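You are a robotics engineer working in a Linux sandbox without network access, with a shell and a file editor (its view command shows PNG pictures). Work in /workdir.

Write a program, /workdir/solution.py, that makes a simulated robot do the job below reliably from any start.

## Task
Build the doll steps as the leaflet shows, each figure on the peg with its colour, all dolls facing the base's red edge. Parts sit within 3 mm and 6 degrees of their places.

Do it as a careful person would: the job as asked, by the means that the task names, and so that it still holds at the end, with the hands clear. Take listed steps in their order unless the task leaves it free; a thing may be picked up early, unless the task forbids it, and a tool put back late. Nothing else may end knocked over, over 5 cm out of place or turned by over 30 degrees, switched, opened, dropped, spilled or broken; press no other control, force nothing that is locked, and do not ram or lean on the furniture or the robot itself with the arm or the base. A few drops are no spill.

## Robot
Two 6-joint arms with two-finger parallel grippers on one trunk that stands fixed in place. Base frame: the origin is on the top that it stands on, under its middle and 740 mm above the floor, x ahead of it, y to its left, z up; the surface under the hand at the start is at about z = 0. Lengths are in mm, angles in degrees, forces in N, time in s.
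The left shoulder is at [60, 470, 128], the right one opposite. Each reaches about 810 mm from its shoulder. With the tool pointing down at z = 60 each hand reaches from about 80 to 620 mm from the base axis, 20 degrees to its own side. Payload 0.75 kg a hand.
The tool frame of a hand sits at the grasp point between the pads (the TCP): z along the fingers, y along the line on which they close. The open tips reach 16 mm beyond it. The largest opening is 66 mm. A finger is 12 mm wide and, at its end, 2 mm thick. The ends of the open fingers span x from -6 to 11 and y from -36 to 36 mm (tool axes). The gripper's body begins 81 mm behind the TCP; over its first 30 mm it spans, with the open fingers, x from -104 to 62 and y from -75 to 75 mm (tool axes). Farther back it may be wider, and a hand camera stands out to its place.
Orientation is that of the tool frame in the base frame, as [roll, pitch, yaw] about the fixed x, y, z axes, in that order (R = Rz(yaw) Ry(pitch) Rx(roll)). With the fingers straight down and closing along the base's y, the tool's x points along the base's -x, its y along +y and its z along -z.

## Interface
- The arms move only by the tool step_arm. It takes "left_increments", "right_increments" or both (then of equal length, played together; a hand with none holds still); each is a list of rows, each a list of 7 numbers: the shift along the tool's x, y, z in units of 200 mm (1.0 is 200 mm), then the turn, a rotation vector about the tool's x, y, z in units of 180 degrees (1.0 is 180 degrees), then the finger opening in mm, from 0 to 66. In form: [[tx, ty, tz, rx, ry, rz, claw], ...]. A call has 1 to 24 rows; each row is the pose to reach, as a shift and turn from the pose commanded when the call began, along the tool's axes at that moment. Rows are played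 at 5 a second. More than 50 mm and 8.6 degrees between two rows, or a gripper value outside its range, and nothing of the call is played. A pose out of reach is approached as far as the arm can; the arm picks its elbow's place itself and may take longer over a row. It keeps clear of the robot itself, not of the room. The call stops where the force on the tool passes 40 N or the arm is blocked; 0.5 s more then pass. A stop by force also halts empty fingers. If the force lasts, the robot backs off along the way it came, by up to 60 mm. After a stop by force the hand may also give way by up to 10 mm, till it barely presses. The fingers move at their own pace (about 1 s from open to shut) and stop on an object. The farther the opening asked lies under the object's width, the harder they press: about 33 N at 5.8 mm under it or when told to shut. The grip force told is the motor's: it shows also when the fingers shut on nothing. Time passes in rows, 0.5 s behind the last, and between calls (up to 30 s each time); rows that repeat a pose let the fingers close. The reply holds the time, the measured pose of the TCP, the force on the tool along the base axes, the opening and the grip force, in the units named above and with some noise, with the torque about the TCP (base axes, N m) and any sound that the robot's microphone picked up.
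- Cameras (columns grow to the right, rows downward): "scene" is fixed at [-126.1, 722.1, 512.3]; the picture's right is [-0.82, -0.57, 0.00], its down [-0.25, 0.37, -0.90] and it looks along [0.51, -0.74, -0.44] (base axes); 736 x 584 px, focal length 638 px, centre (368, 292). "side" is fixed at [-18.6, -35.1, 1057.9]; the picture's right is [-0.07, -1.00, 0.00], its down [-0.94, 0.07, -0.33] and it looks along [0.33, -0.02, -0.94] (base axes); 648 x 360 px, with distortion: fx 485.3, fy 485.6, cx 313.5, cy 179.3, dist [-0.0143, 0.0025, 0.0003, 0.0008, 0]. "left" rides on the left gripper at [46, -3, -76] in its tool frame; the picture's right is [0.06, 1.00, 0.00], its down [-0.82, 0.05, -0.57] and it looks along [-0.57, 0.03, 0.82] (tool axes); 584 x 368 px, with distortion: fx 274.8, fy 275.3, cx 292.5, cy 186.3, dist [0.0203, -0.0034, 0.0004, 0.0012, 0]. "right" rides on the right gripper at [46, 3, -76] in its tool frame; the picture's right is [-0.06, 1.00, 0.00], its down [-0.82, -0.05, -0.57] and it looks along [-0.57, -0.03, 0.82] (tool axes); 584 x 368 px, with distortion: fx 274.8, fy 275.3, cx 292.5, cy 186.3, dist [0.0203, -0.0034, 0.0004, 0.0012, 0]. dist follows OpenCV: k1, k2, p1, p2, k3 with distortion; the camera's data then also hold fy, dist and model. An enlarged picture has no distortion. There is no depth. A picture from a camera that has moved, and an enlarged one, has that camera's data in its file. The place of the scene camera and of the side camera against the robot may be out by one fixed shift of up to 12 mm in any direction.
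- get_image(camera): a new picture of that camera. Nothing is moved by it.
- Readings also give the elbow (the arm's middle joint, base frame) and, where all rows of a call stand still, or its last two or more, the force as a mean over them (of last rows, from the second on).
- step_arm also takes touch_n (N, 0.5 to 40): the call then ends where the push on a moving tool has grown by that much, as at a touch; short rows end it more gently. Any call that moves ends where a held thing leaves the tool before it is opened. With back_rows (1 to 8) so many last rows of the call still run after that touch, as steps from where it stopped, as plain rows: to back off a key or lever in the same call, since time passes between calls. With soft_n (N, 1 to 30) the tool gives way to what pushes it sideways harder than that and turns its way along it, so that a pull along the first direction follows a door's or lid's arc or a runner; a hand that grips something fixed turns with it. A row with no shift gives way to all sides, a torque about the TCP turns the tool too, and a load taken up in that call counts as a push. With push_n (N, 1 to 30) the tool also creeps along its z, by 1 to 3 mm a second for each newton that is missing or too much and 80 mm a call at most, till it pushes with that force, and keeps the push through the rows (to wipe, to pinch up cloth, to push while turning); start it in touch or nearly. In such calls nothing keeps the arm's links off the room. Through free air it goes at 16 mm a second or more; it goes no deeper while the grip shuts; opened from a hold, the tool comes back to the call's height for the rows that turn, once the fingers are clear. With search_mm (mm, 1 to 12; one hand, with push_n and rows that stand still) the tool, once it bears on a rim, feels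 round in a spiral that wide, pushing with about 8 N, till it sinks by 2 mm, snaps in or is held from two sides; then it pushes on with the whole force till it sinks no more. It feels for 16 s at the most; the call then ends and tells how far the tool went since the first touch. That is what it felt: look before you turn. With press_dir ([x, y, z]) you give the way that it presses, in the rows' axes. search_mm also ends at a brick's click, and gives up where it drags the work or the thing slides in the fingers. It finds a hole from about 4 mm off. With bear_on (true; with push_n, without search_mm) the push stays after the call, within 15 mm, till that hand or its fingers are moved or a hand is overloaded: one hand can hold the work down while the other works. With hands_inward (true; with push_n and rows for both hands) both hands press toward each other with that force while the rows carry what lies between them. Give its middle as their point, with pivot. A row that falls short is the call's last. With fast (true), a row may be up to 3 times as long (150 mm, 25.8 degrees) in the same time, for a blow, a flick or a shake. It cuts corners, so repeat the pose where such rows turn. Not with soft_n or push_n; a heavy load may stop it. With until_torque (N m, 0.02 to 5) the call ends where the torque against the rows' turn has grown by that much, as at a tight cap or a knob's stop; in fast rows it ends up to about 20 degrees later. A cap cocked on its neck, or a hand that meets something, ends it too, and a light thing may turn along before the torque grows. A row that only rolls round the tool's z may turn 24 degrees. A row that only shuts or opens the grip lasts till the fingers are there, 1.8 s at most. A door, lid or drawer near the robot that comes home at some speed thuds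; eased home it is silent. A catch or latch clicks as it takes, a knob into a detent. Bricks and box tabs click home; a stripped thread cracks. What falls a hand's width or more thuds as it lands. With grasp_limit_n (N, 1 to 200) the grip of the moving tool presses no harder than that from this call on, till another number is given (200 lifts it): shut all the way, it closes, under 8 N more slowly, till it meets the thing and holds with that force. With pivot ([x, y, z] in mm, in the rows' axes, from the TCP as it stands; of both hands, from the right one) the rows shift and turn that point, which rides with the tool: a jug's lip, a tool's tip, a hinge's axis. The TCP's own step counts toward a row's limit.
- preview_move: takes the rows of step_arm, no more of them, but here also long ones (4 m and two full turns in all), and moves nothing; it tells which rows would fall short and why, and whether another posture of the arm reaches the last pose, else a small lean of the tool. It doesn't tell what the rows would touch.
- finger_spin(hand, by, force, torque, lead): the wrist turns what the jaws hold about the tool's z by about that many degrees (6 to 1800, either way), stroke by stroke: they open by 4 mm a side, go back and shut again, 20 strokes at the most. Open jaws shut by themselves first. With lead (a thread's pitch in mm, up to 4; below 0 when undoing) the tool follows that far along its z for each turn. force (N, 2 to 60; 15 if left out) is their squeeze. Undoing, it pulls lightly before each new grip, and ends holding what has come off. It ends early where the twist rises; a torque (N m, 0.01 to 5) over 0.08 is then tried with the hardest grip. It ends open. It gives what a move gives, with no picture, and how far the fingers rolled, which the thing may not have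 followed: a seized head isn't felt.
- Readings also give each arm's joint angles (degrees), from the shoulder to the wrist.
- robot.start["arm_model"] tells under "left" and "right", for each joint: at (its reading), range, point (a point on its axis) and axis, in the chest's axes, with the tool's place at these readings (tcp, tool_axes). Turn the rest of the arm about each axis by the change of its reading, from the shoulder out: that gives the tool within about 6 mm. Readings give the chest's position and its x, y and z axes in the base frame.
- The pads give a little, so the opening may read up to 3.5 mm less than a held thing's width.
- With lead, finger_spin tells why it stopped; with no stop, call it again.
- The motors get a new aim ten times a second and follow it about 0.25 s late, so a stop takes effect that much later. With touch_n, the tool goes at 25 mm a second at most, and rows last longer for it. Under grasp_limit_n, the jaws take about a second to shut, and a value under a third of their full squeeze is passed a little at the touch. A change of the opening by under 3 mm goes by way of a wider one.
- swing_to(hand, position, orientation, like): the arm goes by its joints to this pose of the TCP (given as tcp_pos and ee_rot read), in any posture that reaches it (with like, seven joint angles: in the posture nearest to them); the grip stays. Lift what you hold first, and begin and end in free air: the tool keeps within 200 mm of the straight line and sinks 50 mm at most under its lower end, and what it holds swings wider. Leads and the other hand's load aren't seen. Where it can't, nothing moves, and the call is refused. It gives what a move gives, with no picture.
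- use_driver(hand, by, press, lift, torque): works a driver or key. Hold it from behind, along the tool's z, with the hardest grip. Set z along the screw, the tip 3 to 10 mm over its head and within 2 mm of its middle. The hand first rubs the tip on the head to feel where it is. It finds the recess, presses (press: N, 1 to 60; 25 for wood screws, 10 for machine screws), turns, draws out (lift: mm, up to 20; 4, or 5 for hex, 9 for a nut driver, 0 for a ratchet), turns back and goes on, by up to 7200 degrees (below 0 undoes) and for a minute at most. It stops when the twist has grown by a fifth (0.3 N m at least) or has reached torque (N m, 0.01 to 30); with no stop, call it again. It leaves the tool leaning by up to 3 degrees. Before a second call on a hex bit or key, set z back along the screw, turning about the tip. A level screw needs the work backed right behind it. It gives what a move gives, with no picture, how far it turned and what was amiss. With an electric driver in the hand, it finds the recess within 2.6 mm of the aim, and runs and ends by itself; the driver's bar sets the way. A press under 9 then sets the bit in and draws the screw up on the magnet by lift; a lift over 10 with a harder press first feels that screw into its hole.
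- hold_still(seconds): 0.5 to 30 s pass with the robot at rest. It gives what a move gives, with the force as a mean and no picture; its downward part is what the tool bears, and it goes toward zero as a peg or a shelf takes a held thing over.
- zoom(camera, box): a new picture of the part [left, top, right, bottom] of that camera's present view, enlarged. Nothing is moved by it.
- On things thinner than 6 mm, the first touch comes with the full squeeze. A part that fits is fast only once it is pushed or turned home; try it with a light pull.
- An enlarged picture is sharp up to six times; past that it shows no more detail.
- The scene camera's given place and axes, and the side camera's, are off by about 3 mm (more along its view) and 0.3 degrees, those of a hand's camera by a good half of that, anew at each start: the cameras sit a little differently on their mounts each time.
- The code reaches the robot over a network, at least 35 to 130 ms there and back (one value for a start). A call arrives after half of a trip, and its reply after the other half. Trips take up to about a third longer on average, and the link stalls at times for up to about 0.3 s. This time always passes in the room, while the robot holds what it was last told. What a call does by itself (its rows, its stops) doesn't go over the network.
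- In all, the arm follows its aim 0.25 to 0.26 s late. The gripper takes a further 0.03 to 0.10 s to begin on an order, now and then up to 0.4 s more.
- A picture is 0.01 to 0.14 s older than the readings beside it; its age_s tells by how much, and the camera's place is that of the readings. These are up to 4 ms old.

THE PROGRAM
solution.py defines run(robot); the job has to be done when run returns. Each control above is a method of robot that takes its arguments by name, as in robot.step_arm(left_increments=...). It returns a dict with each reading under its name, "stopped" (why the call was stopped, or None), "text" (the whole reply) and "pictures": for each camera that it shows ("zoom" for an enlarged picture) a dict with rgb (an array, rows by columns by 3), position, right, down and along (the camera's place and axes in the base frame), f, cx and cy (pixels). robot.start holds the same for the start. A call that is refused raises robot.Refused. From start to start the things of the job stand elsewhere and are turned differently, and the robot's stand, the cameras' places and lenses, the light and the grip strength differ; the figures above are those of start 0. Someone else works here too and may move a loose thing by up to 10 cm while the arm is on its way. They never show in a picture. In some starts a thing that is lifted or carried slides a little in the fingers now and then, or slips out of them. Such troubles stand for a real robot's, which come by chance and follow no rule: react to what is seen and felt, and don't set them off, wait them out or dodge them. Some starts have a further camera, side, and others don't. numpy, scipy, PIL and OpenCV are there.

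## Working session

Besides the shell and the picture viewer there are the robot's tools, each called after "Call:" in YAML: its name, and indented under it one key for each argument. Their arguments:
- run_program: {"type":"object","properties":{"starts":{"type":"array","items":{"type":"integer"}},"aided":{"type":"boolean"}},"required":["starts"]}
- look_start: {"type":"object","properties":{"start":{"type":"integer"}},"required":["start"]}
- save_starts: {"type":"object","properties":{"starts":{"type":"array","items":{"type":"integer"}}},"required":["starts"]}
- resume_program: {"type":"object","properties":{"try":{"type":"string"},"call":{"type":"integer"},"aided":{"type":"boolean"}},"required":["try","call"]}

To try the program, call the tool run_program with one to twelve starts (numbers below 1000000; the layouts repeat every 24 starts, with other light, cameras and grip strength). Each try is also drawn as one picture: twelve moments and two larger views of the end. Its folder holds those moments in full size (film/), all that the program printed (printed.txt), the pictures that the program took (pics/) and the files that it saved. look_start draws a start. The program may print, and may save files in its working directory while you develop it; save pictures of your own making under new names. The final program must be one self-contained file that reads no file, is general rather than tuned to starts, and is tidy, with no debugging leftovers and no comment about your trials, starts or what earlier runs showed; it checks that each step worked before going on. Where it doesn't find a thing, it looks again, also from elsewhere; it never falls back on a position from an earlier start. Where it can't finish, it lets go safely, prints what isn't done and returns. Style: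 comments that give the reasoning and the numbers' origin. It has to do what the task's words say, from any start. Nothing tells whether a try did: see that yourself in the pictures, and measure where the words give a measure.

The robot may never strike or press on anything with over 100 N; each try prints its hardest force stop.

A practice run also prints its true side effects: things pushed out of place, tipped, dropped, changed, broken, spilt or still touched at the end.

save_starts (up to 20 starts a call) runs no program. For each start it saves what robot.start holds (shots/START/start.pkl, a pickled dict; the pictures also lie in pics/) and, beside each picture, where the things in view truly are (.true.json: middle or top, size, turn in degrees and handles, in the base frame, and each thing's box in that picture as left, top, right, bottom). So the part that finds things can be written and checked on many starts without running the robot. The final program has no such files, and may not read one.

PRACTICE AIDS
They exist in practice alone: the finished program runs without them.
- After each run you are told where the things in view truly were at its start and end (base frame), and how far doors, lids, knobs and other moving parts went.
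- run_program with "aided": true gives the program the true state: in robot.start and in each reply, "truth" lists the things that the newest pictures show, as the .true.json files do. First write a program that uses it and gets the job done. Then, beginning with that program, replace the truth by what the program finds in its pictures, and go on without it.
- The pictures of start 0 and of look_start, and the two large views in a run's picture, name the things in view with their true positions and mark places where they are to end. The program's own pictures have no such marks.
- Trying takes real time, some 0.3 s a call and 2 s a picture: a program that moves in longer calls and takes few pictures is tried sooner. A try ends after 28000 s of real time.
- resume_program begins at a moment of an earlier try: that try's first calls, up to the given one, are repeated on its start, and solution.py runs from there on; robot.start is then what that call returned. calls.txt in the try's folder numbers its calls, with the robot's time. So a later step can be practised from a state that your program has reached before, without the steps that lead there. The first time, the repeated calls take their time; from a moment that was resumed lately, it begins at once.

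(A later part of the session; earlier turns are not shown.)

```bash
cd /workdir; cat src/e_parts.py src/f_eyes.py
```

```text
from d_sight import *

# --------------------------------------------------------------------------------------
# The kit, as measured in enlarged pictures. Each part's frame has its origin in the middle
# of its underside, x to the right as one faces the steps, y to the back and z up.
# --------------------------------------------------------------------------------------
TRAY_TOP, BASE_TOP, GROOVE_FLOOR, SIDE_X = 18.0, 20.0, 10.0, 112.0
STEP_TOPS, STEP_YS, TREAD_TOP, PEG_Y, ARCH_Y = (35.0, 71.0, 107.0), (-54.0, 0.0, 54.0), 8.0, -6.0, 16.5
HEAD_Z = 50.0
TREADS = {"green tread": (GREEN, {YELLOW: -84, BLUE: -28, PINK: 28, WHITE: 84}),
          "yellow tread": (YELLOW, {PURPLE: -66, GREEN: 0, ORANGE: 66}),
          "red tread": (RED, {RED: -66, GREY: 0, BLACK: 66})}


def tray_shape():
    s = Shape().box(WOOD, (-429, 429), (-142, 178.5), (0, TRAY_TOP - 0.5))
    s.box(FELT, (-423.7, 423.7), (-136.7, 173.2), (TRAY_TOP - 1, TRAY_TOP))
    for k in (-1, 1):
        for x in (185, 240):
            s.box(WOOD, (x + 5 * k, x + 13 * k), (42, 142), (TRAY_TOP, TRAY_TOP + 9))
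        s.box(WOOD, (-295 + 100 * k, -295 + 124 * k), (133.3, 157.3), (TRAY_TOP, TRAY_TOP + 11))
    return s.done()


def base_shape():
    s = Shape().box(RED, (-128, 128), (-93, -82.7), (0, BASE_TOP))
    s.box(WOOD, (-128, 128), (-82.7, -81.6), (0, BASE_TOP)).box(WOOD, (-128, 128), (81.6, 93), (0, BASE_TOP))
    s.box(WOOD, (-107, 107), (-81.6, 81.6), (0, BASE_TOP))
    for k in (-1, 1):
        s.box(WOOD, (107 * k, 117 * k), (-81.6, 81.6), (0, GROOVE_FLOOR))
        s.box(WOOD, (117 * k, 128 * k), (-81.6, 81.6), (0, BASE_TOP))
    return s.done()


def side_shape():
    s = Shape()
    for y, top in zip(STEP_YS, STEP_TOPS):
        s.box(PALE, (-4.5, 4.5), (y - 27, y + 27), (0, top))
        s.lathe(0, y + PEG_Y, [(top, 3, PALE), (top + 9, 3, PALE), (top + 12, 1.7, PALE)])
    return s.done()


def tread_shape(paint, discs):
    top = TREAD_TOP
    s = Shape().box(paint, (-124, 124), (-26, 26), (0, top))
    for colour, x in discs.items():
        s.disc(WHITE, x, PEG_Y, top, top + 0.02, 19.5).disc(colour, x, PEG_Y, top + 0.02, top + 0.04, 18)
        s.lathe(x, PEG_Y, [(top, 4, PALE), (top + 5.5, 4, PALE), (top + 8, 2.8, PALE)])
    for x in (-SIDE_X, SIDE_X):
        for y in (PEG_Y, ARCH_Y) if paint == RED else (PEG_Y,):
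            s.disc(HOLE, x, y, top, top + 0.02, 3.5)
    return s.done()


def doll_shape(paint):
    hem = {YELLOW: RED, WHITE: RED, ORANGE: GREEN}.get(paint, YELLOW)
    body = [(0, 14.8, paint), (1.5, 15, hem), (5.5, 15, paint), (10, 14.6, paint), (20, 12.3, paint),
            (28, 9, hem), (29.3, 8.7, paint), (30, 8.5, paint), (36, 9.8, paint), (40, 8.7, paint)]
    head = [(HEAD_Z + 9.6 * np.sin(a), 9.6 * np.cos(a), HEAD) for a in np.array([-62, -40, -14, 14, 42, 66, 88]) * DEG]
    if paint in (RED, BLACK):
        head[4:] = [(56.5, 7.3, YELLOW), (59, 7.8, YELLOW), (69, 0.7, YELLOW)]
    return Shape().lathe(0, 0, body + head).done()


def pot_shape():
    return Shape().lathe(0, 0, [
        (0, 12, GREY), (6, 14.5, GREY), (12, 16.7, RED), (16, 17, GREY), (19, 16.3, GREY), (26, 13, GREY),
        (29.5, 8, GREY), (33.5, 11.7, GREY), (33.5, 9.5, GREEN), (40, 12, GREEN), (46, 13, GREEN),
        (46, 9.3, BROWN), (51, 7.8, BROWN), (60, 1, BROWN)]).done()


def arch_shape():
    s = Shape()
    for x in (-SIDE_X, SIDE_X):
        s.box(ORANGE, (x - 10.5, x + 10.5), (-6.5, 6.5), (0, 10))
        s.box(ORANGE, (x - 9, x + 9), (-4, 4), (10, 29.5))
        s.lathe(x, 0, [(-7, 2, PALE), (-5, 3, PALE), (0, 3, PALE)])
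    a = np.linspace(0, np.pi, 25)
    line = np.c_[SIDE_X * np.cos(a), 0 * a, 29.5 + 64 * np.sin(a)]
    for p, q in zip(line, line[1:]):
        half = np.linalg.norm(q - p) / 2 + 0.3
        s.box(ORANGE, (-9, 9), (-4, 4), (-half, half), pose(rot_y(np.arctan2(*(q - p)[::2])), (p + q) / 2))
    return s.done()


def leaflet_shape():
    return Shape().box(WHITE, (-215, 215), (0, 1), (0, 305)).done()


def room_shape():
    """The table, the wall behind it, the camera pole and the arms' own feet, in the base frame."""
    s = Shape().box(WOOD, (-100, 900), (-900, 900), (-40, 0)).box(WHITE, (715, 900), (-900, 900), (0, 1000))
    s.disc(BLACK, 0, 0, 0, 1000, 55)
    for y in (-470, 470):
        s.disc(BLACK, 60, y, 0, 16, 105).disc(BLACK, 60, y, 16, 170, 58)
    return s.done()
from e_parts import *
from c_arm import *

WHOLE = (0, 0, 584, 368)


def camera_pose(picture):
    u, _, v = np.linalg.svd(np.array([picture["right"], picture["down"], picture["along"]]).T)
    return pose(u @ v, picture["position"])


class Eyes:
    """The two hand cameras, and what their pictures have told about the arms' errors.

    The readings are up to 6 degrees off, but mostly by fixed amounts per joint. A Kalman
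    filter learns these, with the tray's place, from every picture that shows the tray.
    """

    def __init__(self, robot, arms, tray):
        self.robot, self.arms, self.tray = robot, arms, tray
        self.mount = {a: inv(a.reading) @ camera_pose(robot.start["pictures"][a.name]) for a in arms}
        self.gain = {a: np.ones(3, np.float32) for a in arms}
        self.state = np.zeros(51)
        self.doubt = np.diag(np.r_[ARM_SPREAD, ARM_SPREAD, 30, 30, 4 * DEG] ** 2)

    def snap(self, arm, around=None):
        """A picture of the whole view or of the part round some points; zoom undoes the lens."""
        box = np.array(WHOLE, float)
        if around is not None:
            X = apply(inv(arm.hand.T @ self.mount[arm]), around)
            pixels = np.clip(278 * X[:, :2] / np.maximum(X[:, 2:], 1) + box[2:] / 2, 0, box[2:])
            # Pictures are sharp up to six times; more than four adds little but lag to the fit.
            half = box[2:] / 2 * np.clip(max(np.ptp(pixels, axis=0) / box[2:]), 0.25, 1)
            middle = np.clip((pixels.min(0) + pixels.max(0)) / 2, half, box[2:] - half)
            box = np.clip(np.r_[middle - half, middle + half], 0, np.tile(box[2:], 2))
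        return self.view(arm, self.robot.zoom(camera=arm.name, box=box.tolist())["pictures"]["zoom"], arm.width)

    def view(self, arm, picture, width, mind_other=True):
        view = View(picture, arm.hand, small(arm.errors[6:12]) @ self.mount[arm])
        view.arm, view.q = arm, arm.q
        view.rgb *= self.gain[arm]
        # The hand's own fingers, 2 mm too large all round, and the other arm hide things.
        for k in (-1, 1):
            view.hide(apply(inv(view.mount), [(x, k * (width / 2 + y), z) for x, y, z in (
                (11, -2, 18), (-5, -2, 18), (-15, -2, -55), (33, -2, -50), (11, 4, 18), (31, 25, -48),
                (-14, 25, -55))]))
        other = self.arms[arm is self.arms[0]]
        balls = other.balls(other.q, other.width)
        mask = view.free.astype(np.uint8)
        for X, radius in zip(apply(inv(view.camera), balls[:, :3]), balls[:, 3] + 3):
            if mind_other and X[2] > radius and np.linalg.norm(X[:2]) < 1.5 * X[2] + 2 * radius:
                cv2.circle(mask, np.rint(view.project(X)).astype(int).tolist(),
                           int(view.f * radius * np.linalg.norm(X) / X[2] ** 2), 0, -1)
        view.free = mask > 0
        return view

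    def predict(self, view, state):
        """For that state, the hand's pose that puts the camera right against the tray."""
        errors = state[:24] if view.arm is self.arms[0] else state[24:48]
        camera = view.arm.true(view.q, errors) @ small(errors[6:12]) @ self.mount[view.arm]
        moved = flat(*(state[48:50] - self.state[48:50]), 0, state[50] - self.state[50])
        return self.tray.T @ inv(moved) @ inv(self.tray.T) @ camera @ inv(view.mount)

    def prior(self, view):
        """The hand's expected pose, how it depends on the state, and its covariance."""
        tool = self.predict(view, self.state)
        J = np.zeros((6, 51))
        first = 24 * self.arms.index(view.arm)
        for i in [*range(first, first + 24), 48, 49, 50]:
            J[:, i] = six(inv(tool) @ self.predict(view, self.state + 1e-5 * np.eye(51)[i])) / 1e-5
        # What the model leaves unexplained is about 1 mm and a quarter degree.
        doubt = J @ self.doubt @ J.T
        return tool, J, doubt + np.diag(spread(1.0, 0.25) ** 2 + 0.01 * np.diag(doubt))

    def learn(self, view, covariance):
        """Takes the fitted pose of the view's hand, with its covariance, into the filter."""
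        tool, J, doubt = self.prior(view)
        gain = self.doubt @ J.T @ np.linalg.inv(doubt)
        step = gain @ six(inv(tool) @ view.hand.T)
        self.doubt = self.doubt + gain @ (covariance - doubt) @ gain.T
        self.state = self.state + step
        self.arms[0].errors, self.arms[1].errors = self.state[:24], self.state[24:48]
        before, self.tray.local = self.tray.T, self.tray.T @ flat(step[48], step[49], 0, step[50])
        view.hand.local = self.tray.T @ inv(before) @ view.hand.T

    def locate(self, views, free, tracked, scene, wide=True, learn=True):
        """fit() with the hands free as well. Poses that the pictures don't bear out stay as they were."""
        hands = {v.hand: v for v in views}
        roots = {hand: np.linalg.cholesky(self.prior(v)[2]) for hand, v in hands.items()}
        before = {b: b.local for b in [*hands, *free]}
        result = fit(views, {**roots, **free}, tracked, scene, wide)
        for body, local in before.items():
            parts = [b for b in tracked if b.rides_on(body) or body in hands]
            if sum(result.seen[b] * (result.support[b] - 0.35) for b in parts) < 3:
                body.local = local
        if learn and len(hands) == 1 and result.found > 0.5 and result.shows(self.tray, 30, 0.4):
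            self.learn(views[0], result.covariance[:6, :6])
        for arm in self.arms:
            if arm.hand in hands:
                arm.rest = inv(arm.true(arm.q, arm.errors)) @ arm.hand.T
            else:
                arm.hand.local = arm.tool(arm.q)
        return result
```

```bash
cd /workdir; cat src/g_bench.py src/i_hands.py
```

```text
from f_eyes import *


class NoWay(Trouble):
    """A move could not be planned; nothing has moved."""


def down(p, heading=0.0, tilt=0.0):
    """A tool pose with the fingers tilted from straight down toward the heading (degrees).

    The camera is then on the near side, beneath the hand, and looks the same way.
    """
    return pose(rot_z(heading * DEG) @ rot_y(np.pi - tilt * DEG), p)


class Bench:
    """What stands where, and the moves that keep clear of it."""

    def __init__(self, robot):
        self.arms = self.left, self.right = Arm(robot, "left"), Arm(robot, "right")
        self.room, self.tray = Body("room", room_shape(), np.eye(4)), Body("tray", tray_shape(), np.eye(4))
        self.eyes = Eyes(robot, self.arms, self.tray)
        self.things = []
        self.rng = np.random.default_rng(0)

    def other(self, arm):
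        return self.arms[arm is self.left]

    def balls(self, arm, q, width, loaded=True):
        balls = arm.balls(q, width)
        if loaded and arm.held:
            load = arm.held.shape.balls
            balls = np.vstack([balls, np.c_[apply(arm.tool(q) @ arm.held.local, load[:, :3]), load[:, 3]]])
        return balls

    def room_for(self, balls, ignore=()):
        """Each ball's distance from the nearest thing that stands about, up to 40 mm."""
        points, radius = balls[..., :3].reshape(-1, 3), balls[..., 3].ravel()
        least = np.full(len(points), 40.0)
        for body in [self.room, *self.things]:
            if body not in ignore and not any(body is a.held for a in self.arms):
                p = apply(inv(body.T), points)
                beyond = np.maximum(body.shape.lo - p, p - body.shape.hi).max(1)
                i = np.flatnonzero(beyond - radius < least)
                if len(i):
                    least[i] = np.minimum(least[i], body.shape.distance(p[i]) - radius[i])
        return least.reshape(balls.shape[:-1])

    def clearance(self, arm, path, width, ignore=(), loaded=True, alone=False):
        """For each set of readings, how far the arm and its load keep from everything else."""
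        balls = np.array([self.balls(arm, q, width, loaded) for q in path])
        least = self.room_for(balls, ignore)
        if not alone:
            other = self.other(arm)
            theirs = self.balls(other, other.q, other.width)
            apart = (cdist(balls[..., :3].reshape(-1, 3), theirs[:, :3]) - theirs[:, 3]).min(1)
            # Both arms are a little off their readings, and the robot has a guard of its own.
            least = np.minimum(least, apart.reshape(least.shape) - balls[..., 3] - 15)
        return least.min(1)

    def reach(self, arm, poses, width, ignore=(), alone=True):
        """The empty hand's least clearance over these poses; below zero if one is out of reach."""
        path = []
        for T in poses:
            path.append(arm.solve(T, spare=3))
            if path[-1] is None or np.max(abs(path[-1] - path[0])) > 60 * DEG:
                return -100.0
        return self.clearance(arm, path, width, ignore, False, alone).min()

    def route(self, arm, goal, width):
        """Readings to pass on the way to the goal: straight, over the top, or by a random detour."""
        ends = [arm.q, goal]
        at_ends = self.clearance(arm, ends, width)

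        def clear(stops, margin):
            path = [stops[0]]
            for a, b in zip(stops, stops[1:]):
                # 1.2 degrees of a joint move the hand by 12 mm at the most.
                path += list(np.linspace(a, b, int(np.linalg.norm((b - a) * [1, 1, 0.8, 0.4, 0.4, 0.25]) / (1.2 * DEG)) + 2)[1:])
            gone = np.arange(len(path)) * 2.0
            need = np.minimum(margin, np.minimum(at_ends[0] - 2 + gone, at_ends[1] - 2 + gone[::-1]))
            return all(np.all(self.clearance(arm, path[k::4], width) >= need[k::4]) for k in (2, 0, 1, 3) if path[k::4])

        def above(q, height):
            for back in (0, 0.5):
                T = arm.tool(q)
                inward = unit(arm.shoulder - T[:3, 3]) * [1, 1, 0] * back * height
                raised = arm.solve(shift(*inward) @ shift(0, 0, height) @ T)
                if raised is not None and np.max(abs(raised - q)) < 70 * DEG:
                    return raised
            return q

        for margin in (22, 12):
            for heights in ((0, 0), (40, 40), (100, 30), (30, 100), (110, 110), (190, 60), (60, 190), (190, 190)):
                stops = [ends[0], *(above(q, h) for q, h in zip(ends, heights) if h), goal]
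                if clear(stops, margin):
                    return stops[1:]
            for _ in range(40):
                via = (ends[0] + goal) / 2 + self.rng.normal([0, -25, 5, 0, 5, 0], [15, 15, 20, 15, 15, 25]) * DEG
                stops = [ends[0], above(ends[0], self.rng.uniform(20, 150)), np.clip(via, LOWEST, HIGHEST),
                         above(goal, self.rng.uniform(20, 150)), goal]
                if clear(stops, margin):
                    return stops[1:]
        raise NoWay(f"no clear way for the {arm.name} arm")

    def travel(self, arm, T, grip=None):
        """A free move to the tool pose T."""
        arm.rest = np.eye(4)
        goal = arm.solve(T)
        if goal is None:
            raise NoWay(f"out of the {arm.name} arm's reach")
        stops = self.route(arm, goal, arm.width if grip is None else max(arm.width, grip))
        path = []
        for a, b in zip([arm.q, *stops], stops):
            fine = np.linspace(a, b, 13)
            poses = [arm.links(q)[2] for q in fine]
            rows = np.cumsum([0] + [max(np.divide(gap(A, B), (38, 7))) + 1e-9 for A, B in zip(poses, poses[1:])])
            # Short rows at both ends of a leg ease the hand off and in, and keep corners tight.
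            n = int(rows[-1] + 2)
            share = np.cumsum(np.minimum(np.minimum(np.arange(n), np.arange(n)[::-1]) + 0.4, 1))
            path += [a + (b - a) * s for s in np.interp(share / share[-1] * rows[-1], rows, np.linspace(0, 1, 13))]
        arm.follow([*path, goal], grip)
        if np.max(abs(arm.q - goal)) > 3 * DEG:
            arm.sync()
            raise Trouble(f"the {arm.name} arm fell short of its goal")

    def line(self, arm, *goals, step=12.0, grip=None):
        """Straight moves through these tool poses, step mm a row."""
        poses = []
        for A, B in zip([arm.hand.T, *goals], goals):
            n = int(max(np.divide(gap(A, B), (step, step / 4)))) + 1
            poses += [between(A, B, (k + 1) / n) for k in range(n)]
        path = [arm.solve(T) for T in poses]
        if any(q is None for q in path) or np.max(abs(np.diff([arm.q, *path], axis=0))) > 25 * DEG:
            raise NoWay(f"out of the {arm.name} arm's reach")
        arm.follow([*path, path[-1]], grip)

    def stiff(self, arm, q, goal, tip, turning):
        """Readings near q that put the tip (tool frame) where the goal has it, with the wrist still.

        The wrist sticks and slips by half a degree, 2 mm at the fingers, so fine moves are left to
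        the three large joints; with turning, the last joint sets the heading.
        """
        joints = [0, 1, 2, 5][:3 + turning]

        def miss(q):
            T = arm.tool(q)
            return np.r_[apply(T, tip) - apply(goal, tip), yaw_of(T @ inv(goal))][:len(joints)]

        q = q.copy()
        for _ in range(2):
            now = miss(q)
            J = np.array([miss(q + 1e-5 * np.eye(6)[j]) - now for j in joints]).T / 1e-5
            q[joints] -= np.linalg.solve(J, now)
        return q

    def settle(self, arm, goal, tip, turning, tolerance, away):
        """Brings the tip to its place under the goal, always from above and from the same side.

        Friction then holds each joint back by the same amount each time, and that is learnt.
        away is a level direction in which there is room to back off.
        """
        for _ in range(6):
            q = self.stiff(arm, arm.q, goal, tip, turning)
            back = self.stiff(arm, q, shift(0, 0, 4) @ goal, tip, turning) - q
            back[0] = (self.stiff(arm, q, shift(*away) @ goal, tip, turning) - q)[0]
            back[5] = 1e-9
            least = np.array([0.2, 0.3, 0.25, 0, 0, 0.7 * turning]) * DEG
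            back = np.sign(back) * np.maximum(abs(back) * [0, 1, 1, 0, 0, 0], least)
            arm.follow([q + s * back for s in (1, 1, 0.5, 0, 0)], learn=1.0)
            off = apply(arm.hand.T, tip) - apply(goal, tip)
            twist = turning * SIDE_X * yaw_of(arm.hand.T @ inv(goal))
            TRACE("settle", off, round(twist, 2), arm.lag[:, [0, 1, 2, 5]].ravel() / DEG)
            if np.hypot(*off[:2]) + abs(twist) < tolerance and abs(off[2]) < 1:
                break

    def face(self, arm, points, distances, tilts, prefer=None, ignore=()):
        """Moves the open hand to a near place from which its camera sees the most of these points.

        The fingers fill much of the picture, so the points are aimed at the band above the tips.
        prefer gives an extra cost for a heading and a tilt.
        """
        view = self.eyes.view(arm, {"rgb": np.zeros((372, 584, 3)), "f": 280.0, "cx": 293, "cy": 188}, OPEN, False)
        other = self.other(arm)
        theirs = other.balls(other.q, other.width)
        middle, options = points.mean(0), []
        for heading, tilt, distance in product(range(-180, 180, 15), tilts, distances):
            T = down(middle, heading, tilt) @ shift(*(distance * np.array([0.2, 0, -0.98]) - view.mount[:3, 3]))
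            q = arm.solve(T, spare=4)
            if q is None or self.clearance(arm, [q], OPEN)[0] < 18:
                continue
            camera = T @ view.mount
            eye = camera[:3, 3]
            rays, far = unit(points - eye), np.linalg.norm(points - eye, axis=1)
            seen = view.usable(view.project(apply(inv(camera), points)))
            seen &= cast([b for b in self.things if b not in ignore], eye, rays)[0] > far - 8
            along = np.clip((theirs[:, :3] - eye) @ rays.T, 0, far)
            passing = np.linalg.norm(eye + along[..., None] * rays - theirs[:, None, :3], axis=2)
            seen &= np.all(passing > theirs[:, 3:] + 4, axis=0)
            cost = 8 * (1 - seen.mean()) + distance / 100 + 0.4 * np.max(abs(q - arm.q))
            options.append((cost + (prefer(heading, tilt) if prefer else 0), T, heading, tilt, distance, seen.mean()))
        for _, T, *why in sorted(options, key=lambda o: o[0])[:5]:
            TRACE("face", arm.name, why)
            try:
                return self.travel(arm, T, OPEN)
            except NoWay:
                pass
        raise NoWay(f"no place for the {arm.name} arm to look from")
from g_bench import *


class Part(Body):
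    """A piece of the kit. kind is base, side, tread, arch, doll or pot."""

    def __init__(self, name, kind, shape):
        super().__init__(name, shape, np.eye(4))
        self.kind, self.seated = kind, False

    @property
    def figure(self):
        return self.kind in ("doll", "pot")

    @property
    def upright(self):
        return self.T[2, 2] > np.cos(20 * DEG)

    def corners(self, margin=0.0):
        return apply(self.T, list(product(*zip(self.shape.lo - margin, self.shape.hi + margin))))


class Hands(Bench):
    """Looking at, taking and setting down single parts."""

    def usual_doubt(self, part):
        if part.parent in (a.hand for a in self.arms):
            if part.kind == "base":
                return part.doubt(shift(*part.parent.T[:3, 3]), (2, 2, 1), (0.5, 0.5, 4))
            return part.doubt(part.parent.T, (1.5, 0.7, 1.5), (1.5, 2, 1))
        if part.seated:
            # The joints have half a millimetre of play, in which the upright parts can lean.
            return part.doubt(part.T, (0.3, 0.3, 0.2), (0.6 * (part.kind == "arch"), 0.6 * (part.kind == "side"), 0.1))
        if part.figure and not part.upright:
            return part.level_doubt(2, 4, 1.5, 3)
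        return part.level_doubt(2, 0) if part.figure else part.level_doubt(1.5, 0.7)

    def measure(self, views, doubts=None):
        """Fits the large parts in view, and those that have a doubt given (None for the usual one)."""
        parts = [b for b in self.things if isinstance(b, Part) and not b.figure]
        free = {b: self.usual_doubt(b) for b in parts if any(in_sight(v, b) for v in views)}
        free.update({b: self.usual_doubt(b) if d is None else d for b, d in (doubts or {}).items()})
        result = self.eyes.locate(views, free, [self.tray, *free], self.things)
        TRACE("fit", views, result)
        return result

    def confirm(self, arm, part):
        if not self.measure([self.eyes.snap(arm)], {part: None}).shows(part):
            raise Trouble(f"the {part.name} is not where it was")

    def pick(self, arm, part, grasp, opening, width):
        """Grips the part. grasp is the tool's pose in the part's frame, width what it should read."""
        self.travel(arm, part.T @ grasp @ shift(0, 0, -55), opening)
        self.confirm(arm, part)
        self.line(arm, part.T @ grasp @ shift(0, 0, -40), part.T @ grasp, step=10)
        # Someone may have moved the part while the hand came down.
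        self.confirm(arm, part)
        for _ in range(2):
            off = six(inv(part.T @ grasp) @ arm.hand.T)
            TRACE("at grasp", off[:3], off[3:] / DEG)
            if np.all(abs(off[:3]) < (2.5, 1.5, 2.5)):
                break
            self.line(arm, part.T @ grasp @ shift(0, 0, -8), part.T @ grasp, step=5)
        arm.play([arm.aim], 0)
        arm.play([arm.aim])
        TRACE("width", arm.width)
        if not -4 < arm.width - width < 3:
            raise Trouble(f"the fingers missed the {part.name}")
        # Shutting centres the part between the pads.
        centred = shift(*arm.hand.T[:3, 1] * -apply(inv(arm.hand.T) @ part.T, grasp[:3, 3])[1]) @ part.T
        part.put(centred, arm.hand)
        arm.held = part

    def release(self, arm, parent, opening, back=55):
        part, arm.held = arm.held, None
        part.put(part.T, parent)
        arm.play([arm.aim], opening)
        self.line(arm, arm.hand.T @ shift(0, 0, -20), arm.hand.T @ shift(0, 0, -back), step=10)
```

```bash
cd /workdir; cat tools/ex1.py tools/dev.py tools/util.py tools/dry.py tools/fakerobot.py tools/replay.py tools/truths2.py; ls runs shots
```

```text
import dev
from util import *
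from i_hands import *
VL=[(250,310,300,15,-15),(370,130,270,-45,0),(260,50,300,30,-15),(310,460,300,-120,-15)]
VR=[(310,-120,270,60,0),(170,-190,270,0,-15),(400,-420,300,60,-15),(330,-100,230,100,20)]
def setup(robot):
    n=startno();W=Hands(robot);dev.W[0]=W;tray,B=true_bodies(n);W.tray.local=tray.T;W.things=[W.tray];P={}
    for k,b in B.items():
        kind=[w for w in('base','side','tread','arch','doll','pot') if w in k][0]
        p=Part(k,kind,b.shape);p.local,p.parent=b.local,W.tray;P[k]=p;W.things.append(p)
        if hasattr(b,'truth') and b.truth['tilt']: p.local=inv(tray.T)@shift(*b.truth['centre'][:2],-20)
    W.things.append(Body('leaflet',leaflet_shape(),shift(-185,205,0)@pose(rot_x(-29*DEG)),W.tray))
    for a in W.arms: a.sync()
    return W,P
def balance(W,v):
    px=np.random.rand(3000,2)*v.size;px=px[v.usable(px)];c=v.camera
    p=cast(W.things,c[:3,3],v.rays(px)@c[:3,:3].T)[1]
    W.eyes.gain[v.arm]*=(110/np.median(v.sample(px[p==FELT][None])[0],0)).astype('float32')
def park(W,a): W.travel(a,down((270,430 if a is W.left else -430,270)),66)
def survey(W):
    park(W,W.right)
    for a,V in((W.left,VL),(W.right,VR)):
        for k,p in enumerate(V):
            W.travel(a,down(p[:3],*p[3:]));v=W.eyes.snap(a);W.measure([v])
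            if k<2: balance(W,v)
        if a is W.left: park(W,a)
def turn(W,base,goal):
    a=W.right
    for _ in range(4):
        A=base.T;d=wrap(yaw_of(goal)-yaw_of(A));TRACE('base',A[:3,3],yaw_of(A)/DEG)
        if abs(d)<5*DEG and np.linalg.norm((A-goal)[:2,3])<9: return
        n=int(max(abs(d)/(5*DEG),np.linalg.norm((A-goal)[:2,3])/12))+1
        path=[flat(*(A[:3,3]+(goal-A)[:3,3]*min(1,3*k/n)),yaw_of(A)+d*k/n) for k in range(n+1)];best=(0,)
        for k,y,h,t in product((-1,1),(-60,-30,0,30,60),(-90,90),(25,10)):
            G=down((k*122.5,y,29),h,t);m=0
            if W.reach(a,[A@G,A@G@shift(0,0,-55)],15,[base])<5: continue
            while m<=n and W.reach(a,[path[max(m-1,0)]@G,path[m]@G,path[m]@G@shift(0,0,-55)],15,[base])>5: m+=1
            best=max(best,(m+t/100-abs(y)/1000,m,G,(k,y,h,t)),key=lambda b:b[0])
        _,m,G,w=best;TRACE('stroke',m,n,w)
        W.pick(a,base,G,15,11)
        for k in range(1,m,4):
            seg=path[k:min(k+4,m)];L=inv(base.T)@a.hand.T;z=shift(0,0,0)
            W.line(a,*[T@L for T in seg],step=20);W.measure([W.eyes.snap(a)],{base:None});TRACE('drag',base.T[:3,3],yaw_of(base.T)/DEG,yaw_of(seg[-1])/DEG,a.force)
        W.release(a,W.tray,15);base.put(flat(*base.T[:2,3],18,yaw_of(base.T)),W.tray)
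        W.face(a,base.corners()[1::2],(260,320),(0,15));W.measure([W.eyes.snap(a)],{base:base.level_doubt(4,3)})
def err(part,seat):
    e=six(inv(seat)@part.T);return e[:3],e[3:]/DEG
def insert(W,a,part,seat,depth,keys,watch,parent,opening,tol,away=(0,-1,0)):
    w=W.other(a);over=lambda h:shift(0,0,h)@seat()@inv(part.local)
    W.line(a,shift(0,0,10)@a.hand.T,step=4);W.line(a,shift(0,0,35)@a.hand.T)
    W.measure([W.eyes.snap(a)],{part:part.doubt(a.hand.T,(2,1,2),(3,3,1))})
    W.travel(a,shift(*seat()[:3,1]*(-8 if part.kind=='tread' else 0))@over(depth+25))
    if watch: W.face(w,apply(seat(),keys),(170,210,260),(20,35,50),watch,[part])
    def sight():
        K=np.vstack([apply(seat(),keys),apply(part.T,keys)]);K=np.vstack([K-15,K+15])
        V=[W.eyes.snap(a,K if part.figure else None)]+([W.eyes.snap(w,K)] if watch else [])
        r=W.measure(V,{part:None});TRACE('err',*err(part,seat()));dev.KEEP.append([(v.arm.name,v.rgb.astype('float16'),v.f,v.c,v.camera,v.free) for v in V]+[{b.name:b.T for b in W.things}]);return r
    sight()
    for attempt in range(3):
        W.line(a,shift(*seat()[:3,1]*(-4 if part.kind=='tread' else 0))@over(depth+9),step=6);sight()
        tip=part.local[:3,3];turning=not part.figure;aw=seat()[:3,:3]@away
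        for _ in range(3):
            W.settle(a,over(depth+3),tip,turning,tol,aw);sight()
            e,r=err(part,seat())
            if np.hypot(*e[:2])+turning*abs(r[2])*DEG*112<1.5*tol: break
        goal=over(0)
        for h0,h1 in((depth+1.5,depth-4),(depth-5,-2)):
            hs=np.linspace(h0,h1,4);q=a.q
            a.follow([W.stiff(a,q,shift(0,0,h)@goal,tip,turning) for h in [*hs,h1]]);TRACE('down',h1,*err(part,seat()),a.force)
            sight()
            if err(part,seat())[0][2]>depth-2: break
        if err(part,seat())[0][2]<3: break
        TRACE('BLOCKED');W.line(a,over(depth+12),step=5)
    W.release(a,parent,opening);part.seated=True;part.put(seat(),parent)
    W.measure([W.eyes.snap(a)]+([W.eyes.snap(w)] if watch else []),{part:part.doubt(part.T,2,2)});TRACE('final',*err(part,seat()))
    pickle.dump(dev.KEEP,open('keep.pkl','wb'))
def run(robot):
    W,P=setup(robot);survey(W);L,R=W.arms;base=P['base'];K=W.tray.T
    turn(W,base,flat(K[0,3]-15,K[1,3]-np.clip(K[1,3],-12,12),18,-30*DEG))
    S=sorted([P['side1'],P['side2']],key=lambda s:-s.T[1,3])
    for s,k in zip(S,(-1,1)):
        W.pick(R,s,down((0,15,55),90,22),24,9)
        insert(W,R,s,lambda:base.T@shift(k*112,0,10),10,np.array([(0,-81,10),(0,0,10),(0,81,10)]),lambda h,t:0,base,22,.3)
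        park(W,L)
    park(W,R)
    for i,nm in enumerate(TREADS):
        t=P[nm];W.pick(L,t,down((0,0,11),0,20)@pose(rot_x((5 if i==0 else 0)*DEG*SGN)),66,52)
        insert(W,L,t,lambda:between(S[0].T,S[1].T,.5)@shift(0,STEP_YS[i],STEP_TOPS[i]),12,np.array([(x,-6,8) for x in(-112,112)]),lambda h,t:abs(h-60)/40,base,62,.5)
        park(W,R)
    t=P['arch'];W.pick(L,t,down((0,0,94),0,25),26,8)
    insert(W,L,t,lambda:P['red tread'].T@shift(0,16.5,8),7,np.array([(x,0,0) for x in(-112,112)]),lambda h,t:abs(h-60)/40,base,26,.5)
    park(W,L)
    for nm in list(TREADS)[::-1]:
      for c,x in list(TREADS[nm][1].items())[::-1]:
        d=P['toy water pot'] if c==GREY else P[[k for k in PN if PN[k]==c][0]+' doll'];seat=lambda:P[nm].T@shift(x,-6,8)
        if d.T[2,3]<-5: continue
        op,wd,h=(46,33,20) if c==GREY else (38,19.3,50)
        for az,tl in product((0,15,-15,30,-30,45,-45,60,-60),(30,38,22)):
            G=down((0,0,h),90+az,tl)
            if c==GREY: d.local=d.local@flat(0,0,0,np.arctan2(*(d.T[:3,3]-R.shoulder)[1::-1])-np.pi/2-yaw_of(d.T))
            if W.reach(R,[d.T@G,d.T@G@shift(0,0,-55),shift(0,0,45)@d.T@G],op,[d])>3 and W.reach(R,[seat()@G,seat()@G@shift(0,0,-55),shift(0,0,35)@seat()@G],op-8,[d])>3: break
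        else: TRACE('skip',d.name);continue
        TRACE('doll',d.name,az,tl)
        try:
            W.pick(R,d,G,op,wd)
        except Trouble as e: TRACE('trouble',e);R.play([R.aim],op);W.line(R,R.hand.T@shift(0,0,-60));continue
        insert(W,R,d,seat,8,np.array([(x,y,z) for x in(-20,20) for y in(-10,10) for z in(0,25)]),None,base,op-8,.5)
    park(W,R)
SGN=np.sign(-(down((0,0,0),0,20)@pose(rot_x(.1))@shift(0,0,-90))[1,3])
"development hooks: trace log and annotated pictures"
from util import *
import builtins
T0=time.time();N=[0];W=[None];KEEP=[]
def fmt(a):
    if isinstance(a,np.ndarray): return np.array2string(a,precision=2,suppress_small=True,max_line_width=200)
    if isinstance(a,float): return '%.2f'%a
    return str(a)
def trace(tag,*a):
    if tag=='fit':
        views,r=a;N[0]+=1;os.makedirs('fits',exist_ok=True)
        ims=[overlay(v,list(r.seen),1,3,[b for b in W[0].things if b not in r.seen]) for v in views]
        cv2.imwrite('fits/%04d.jpg'%N[0],np.vstack(ims),[1,90])
        a=['#%d'%N[0],''.join(v.arm.name[0] for v in views),'%.2f'%r.found]+['%s:%d/%.2f'%(b.name.replace(' ','_'),r.seen[b],r.support[b]) for b in r.seen if r.seen[b]>5]
    with open('trace.txt','a') as f: f.write('%4d %s %s\n'%(time.time()-T0,tag,' '.join(fmt(x) for x in a)))
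import sys,pickle,json,glob,time,os;sys.path[:0]=['/workdir/src','/workdir/tools']
from f_eyes import *
np.set_printoptions(precision=2,suppress=True,linewidth=220)
def bgr(v): return np.ascontiguousarray(np.clip(v.rgb if hasattr(v,'rgb') else v,0,255).astype('uint8')[...,::-1])
def overlay(view,bodies,sc=2,spacing=3,others=(),mask=False):
    I=bgr(view)
    if mask: I[~view.free]=I[~view.free]//2+np.uint8([60,0,60])
    I=cv2.resize(I,None,fx=sc,fy=sc,interpolation=cv2.INTER_CUBIC)
    for b in bodies:
        if not in_sight(view,b): continue
        px=visible_edges(view,b,list(bodies)+list(others),spacing)[1]
        for u in px: cv2.circle(I,tuple(np.rint(((u+.5)*sc-.5)*4).astype(int)),int(1.5*sc),(255,255,0),-1,cv2.LINE_AA,2)
    return I
def sheet(ims,cols,out='/workdir/view/a.png',labels=None):
    h=max(i.shape[0] for i in ims);w=max(i.shape[1] for i in ims);M=np.zeros(((len(ims)+cols-1)//cols*h,cols*w,3),'uint8')
    for k,i in enumerate(ims):
        i=i.copy()
        if labels is not None: cv2.putText(i,str(labels[k]),(3,13),0,0.45,(0,255,255),1)
        M[k//cols*h:k//cols*h+i.shape[0],k%cols*w:k%cols*w+i.shape[1]]=i
    cv2.imwrite(out,M)
def truth_of(n):
    T={}
    for f in glob.glob(f'/workdir/shots/{n%24}/pics/*.true.json'):
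        for t in json.load(open(f))['things']: T[t['name'],tuple(t['centre'])]=t
    return list(T.values())
def startno(): return int(os.getcwd().split('start')[-1].split('_')[0])
PN=dict(red=RED,green=GREEN,yellow=YELLOW,orange=ORANGE,white=WHITE,pink=PINK,blue=BLUE,purple=PURPLE,black=BLACK)
def true_bodies(n):
    "tray and dict of bodies from the saved truth (development only)"
    B={};k=0
    for t in truth_of(n):
        x,y,z=t['centre'];T=flat(x,y,t['foot_top_z'][0],t['yaw']*DEG);nm=t['name']
        if nm=='grooved base': B['base']=Body('base',base_shape(),T)
        elif nm=='stepped side': k+=1;B['side%d'%k]=Body('side%d'%k,side_shape(),T)
        elif nm in TREADS: B[nm]=Body(nm,tread_shape(*TREADS[nm]),T)
        elif 'doll' in nm or 'pot' in nm:
            sh=pot_shape() if 'pot' in nm else doll_shape(PN[nm.split()[0]])
            B[nm]=Body(nm,sh,T);B[nm].truth=t
    a=B['green tread'].T[:2,3];b=(B['side1'].T[:2,3]+B['side2'].T[:2,3])/2
    yaw=np.arctan2(*(b-a)[::-1])-np.arctan2(92-66,212.5+295);K=flat(*a,0,yaw)@shift(295,-66,0)
    tray=Body('tray',tray_shape(),K)
    B['arch']=Body('arch',arch_shape(),K@shift(-295,145.3,29))
    for b in B.values(): b.put(b.T,tray)
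    return tray,B
import sys;sys.path.insert(0,'/workdir/tools')
import ex1
from ex1 import *
from fakerobot import Kin
import c_arm;c_arm.FRICTION*=0
rb=Kin(startno());Hands.confirm=lambda *a:None
p=Hands.pick
def pick(s,a,part,g,o,w): rb.want=w;p(s,a,part,g,o,w)
Hands.pick=pick
try: run(rb)
finally: print(rb.rows,rb.calls)
"kinematic stand-in to catch plain errors offline"
from util import *
class Kin:
    def __init__(s,n):
        s.start=pickle.load(open(f'/workdir/shots/{n%24}/start.pkl','rb'));s.r=dict(s.start);s.r['stopped']=None;s.rows=0;s.calls=0
        s.A={h:Arm(s,h) for h in('left','right')}
    def put(s,h,T):
        s.cmd=getattr(s,'cmd',{});s.cmd[h]=T;a=s.A[h];T=a.links(a.joints(T)+SAG)[2]
        s.r[h+'_tcp_pos']=T[:3,3];s.r[h+'_ee_rot']=Rotation.from_matrix(T[:3,:3]).as_euler('xyz',degrees=True);return s.r
    def swing_to(s,hand,position,orientation): return s.put(hand,pose(Rotation.from_euler('xyz',orientation,degrees=True).as_matrix(),position))
    def step_arm(s,**k):
        (h,rows),=k.items();h=h.split('_')[0];s.rows+=len(rows);s.calls+=1
        s.r[h+'_grip_width']=rows[-1][6] or s.want
        return s.put(h,s.cmd[h]@small(np.array(rows[-1][:6])*np.repeat([200,np.pi],3)))
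    def zoom(s,camera,box): return dict(pictures=dict(zoom=dict(rgb=np.full((372,584,3),100,'uint8'),f=280.,cx=293.,cy=188.)))
from util import *
STARTS=(24,26,29,31,32,37,38,45)
class Fake:
    def __init__(s,start): s.start=start
def load(n,tray=None):
    log=pickle.load(open(f'/workdir/runs/011_start{n}/log.pkl','rb'))
    rb=Fake(pickle.load(open(f'/workdir/runs/011_start{n}/start.pkl','rb')))
    L,R=Arm(rb,'left'),Arm(rb,'right')
    return log,L,R,Eyes(rb,[L,R],tray)
def getview(E,s):
    L,R=E.arms;a,o=(L,R) if s['hand']=='left' else (R,L)
    a.q=s['q'];a.width=s['width'];a.rest=np.eye(4);o.rest=np.eye(4);o.q=o.joints(s['other']);o.width=66
    a.hand.local=a.tool(a.q);o.hand.local=o.tool(o.q)
    return E.view(a,s['p'],a.width)
def calibrated(n):
    tray,B=true_bodies(n);log,L,R,E=load(n,tray);V=[]
    kit=[b for b in B.values() if not hasattr(b,'truth')]
    for s in log[:12]:
        v=getview(E,s);t=time.time()
        f=E.locate([v],{b:b.level_doubt(1,.5) for b in kit},[tray]+kit,[tray]+kit)
        v.hand=Body('was',None,inv(tray.T)@v.hand.T,tray);v.found=f.found;v.t=time.time()-t;V.append(v)
    for v in V:
        v.hand.put(E.predict(v,E.state),tray)
        f=E.locate([v],{},[tray]+kit,[tray]+kit,learn=False);v.found2=f.found
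    return tray,B,V,E,log
if __name__=='__main__':
    for n in STARTS:
        tray,B,V,E,log=calibrated(n)
        print(n,np.array([v.found for v in V]),np.array([v.found2 for v in V]),'%.2f'%np.mean([v.t for v in V]),tray.T[:2,3],yaw_of(tray.T)/DEG)
        if n==32: sheet([overlay(v,[tray]+[b for b in B.values() if not getattr(b,'truth',{}).get('tilt')],1,mask=True) for v in V],3,labels=range(12))
import json,glob,sys,pickle
def load(s):
    T={}
    for f in glob.glob(f'shots/{s}/pics/*.true.json'):
        for t in json.load(open(f))['things']:
            T[(t['name'],tuple(t['centre']))]=t
    return T
if __name__=='__main__':
  for s in (sys.argv[1:] or range(24)):
    T=load(s)
    st=pickle.load(open(f'shots/{s}/start.pkl','rb'))
    print('---',s,'side' in st['pictures'],st['pictures']['scene']['position'].round(), st['left_tcp_pos'],st['right_tcp_pos'])
    o=[]
    for k in sorted(T):
        t=T[k]; n=t['name'].replace(' doll','').replace(' tread','T').replace('grooved ','').replace('stepped ','').replace('toy water ','')
        if n in('redT','yellowT'): continue
        o.append('%s(%d,%d,%d|%d%s)'%(n,*t['centre'],t['yaw'],' L%d'%t['tilt'] if t['tilt'] else ''))
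    print('  ',' '.join(o))
runs:
003_start5
004_start18
005_start0
006_start14
006_start15
007_start4
007_start7
008_start7
009_start14
009_start7
010_start11
010_start16
010_start2
010_start20
010_start22
011_start24
011_start26
011_start29
011_start31
011_start32
011_start37
011_start38
011_start45
012_start22
012_start38

shots:
0
1
10
11
12
13
14
15
16
17
18
19
2
20
21
22
23
3
4
5
6
7
8
9
```

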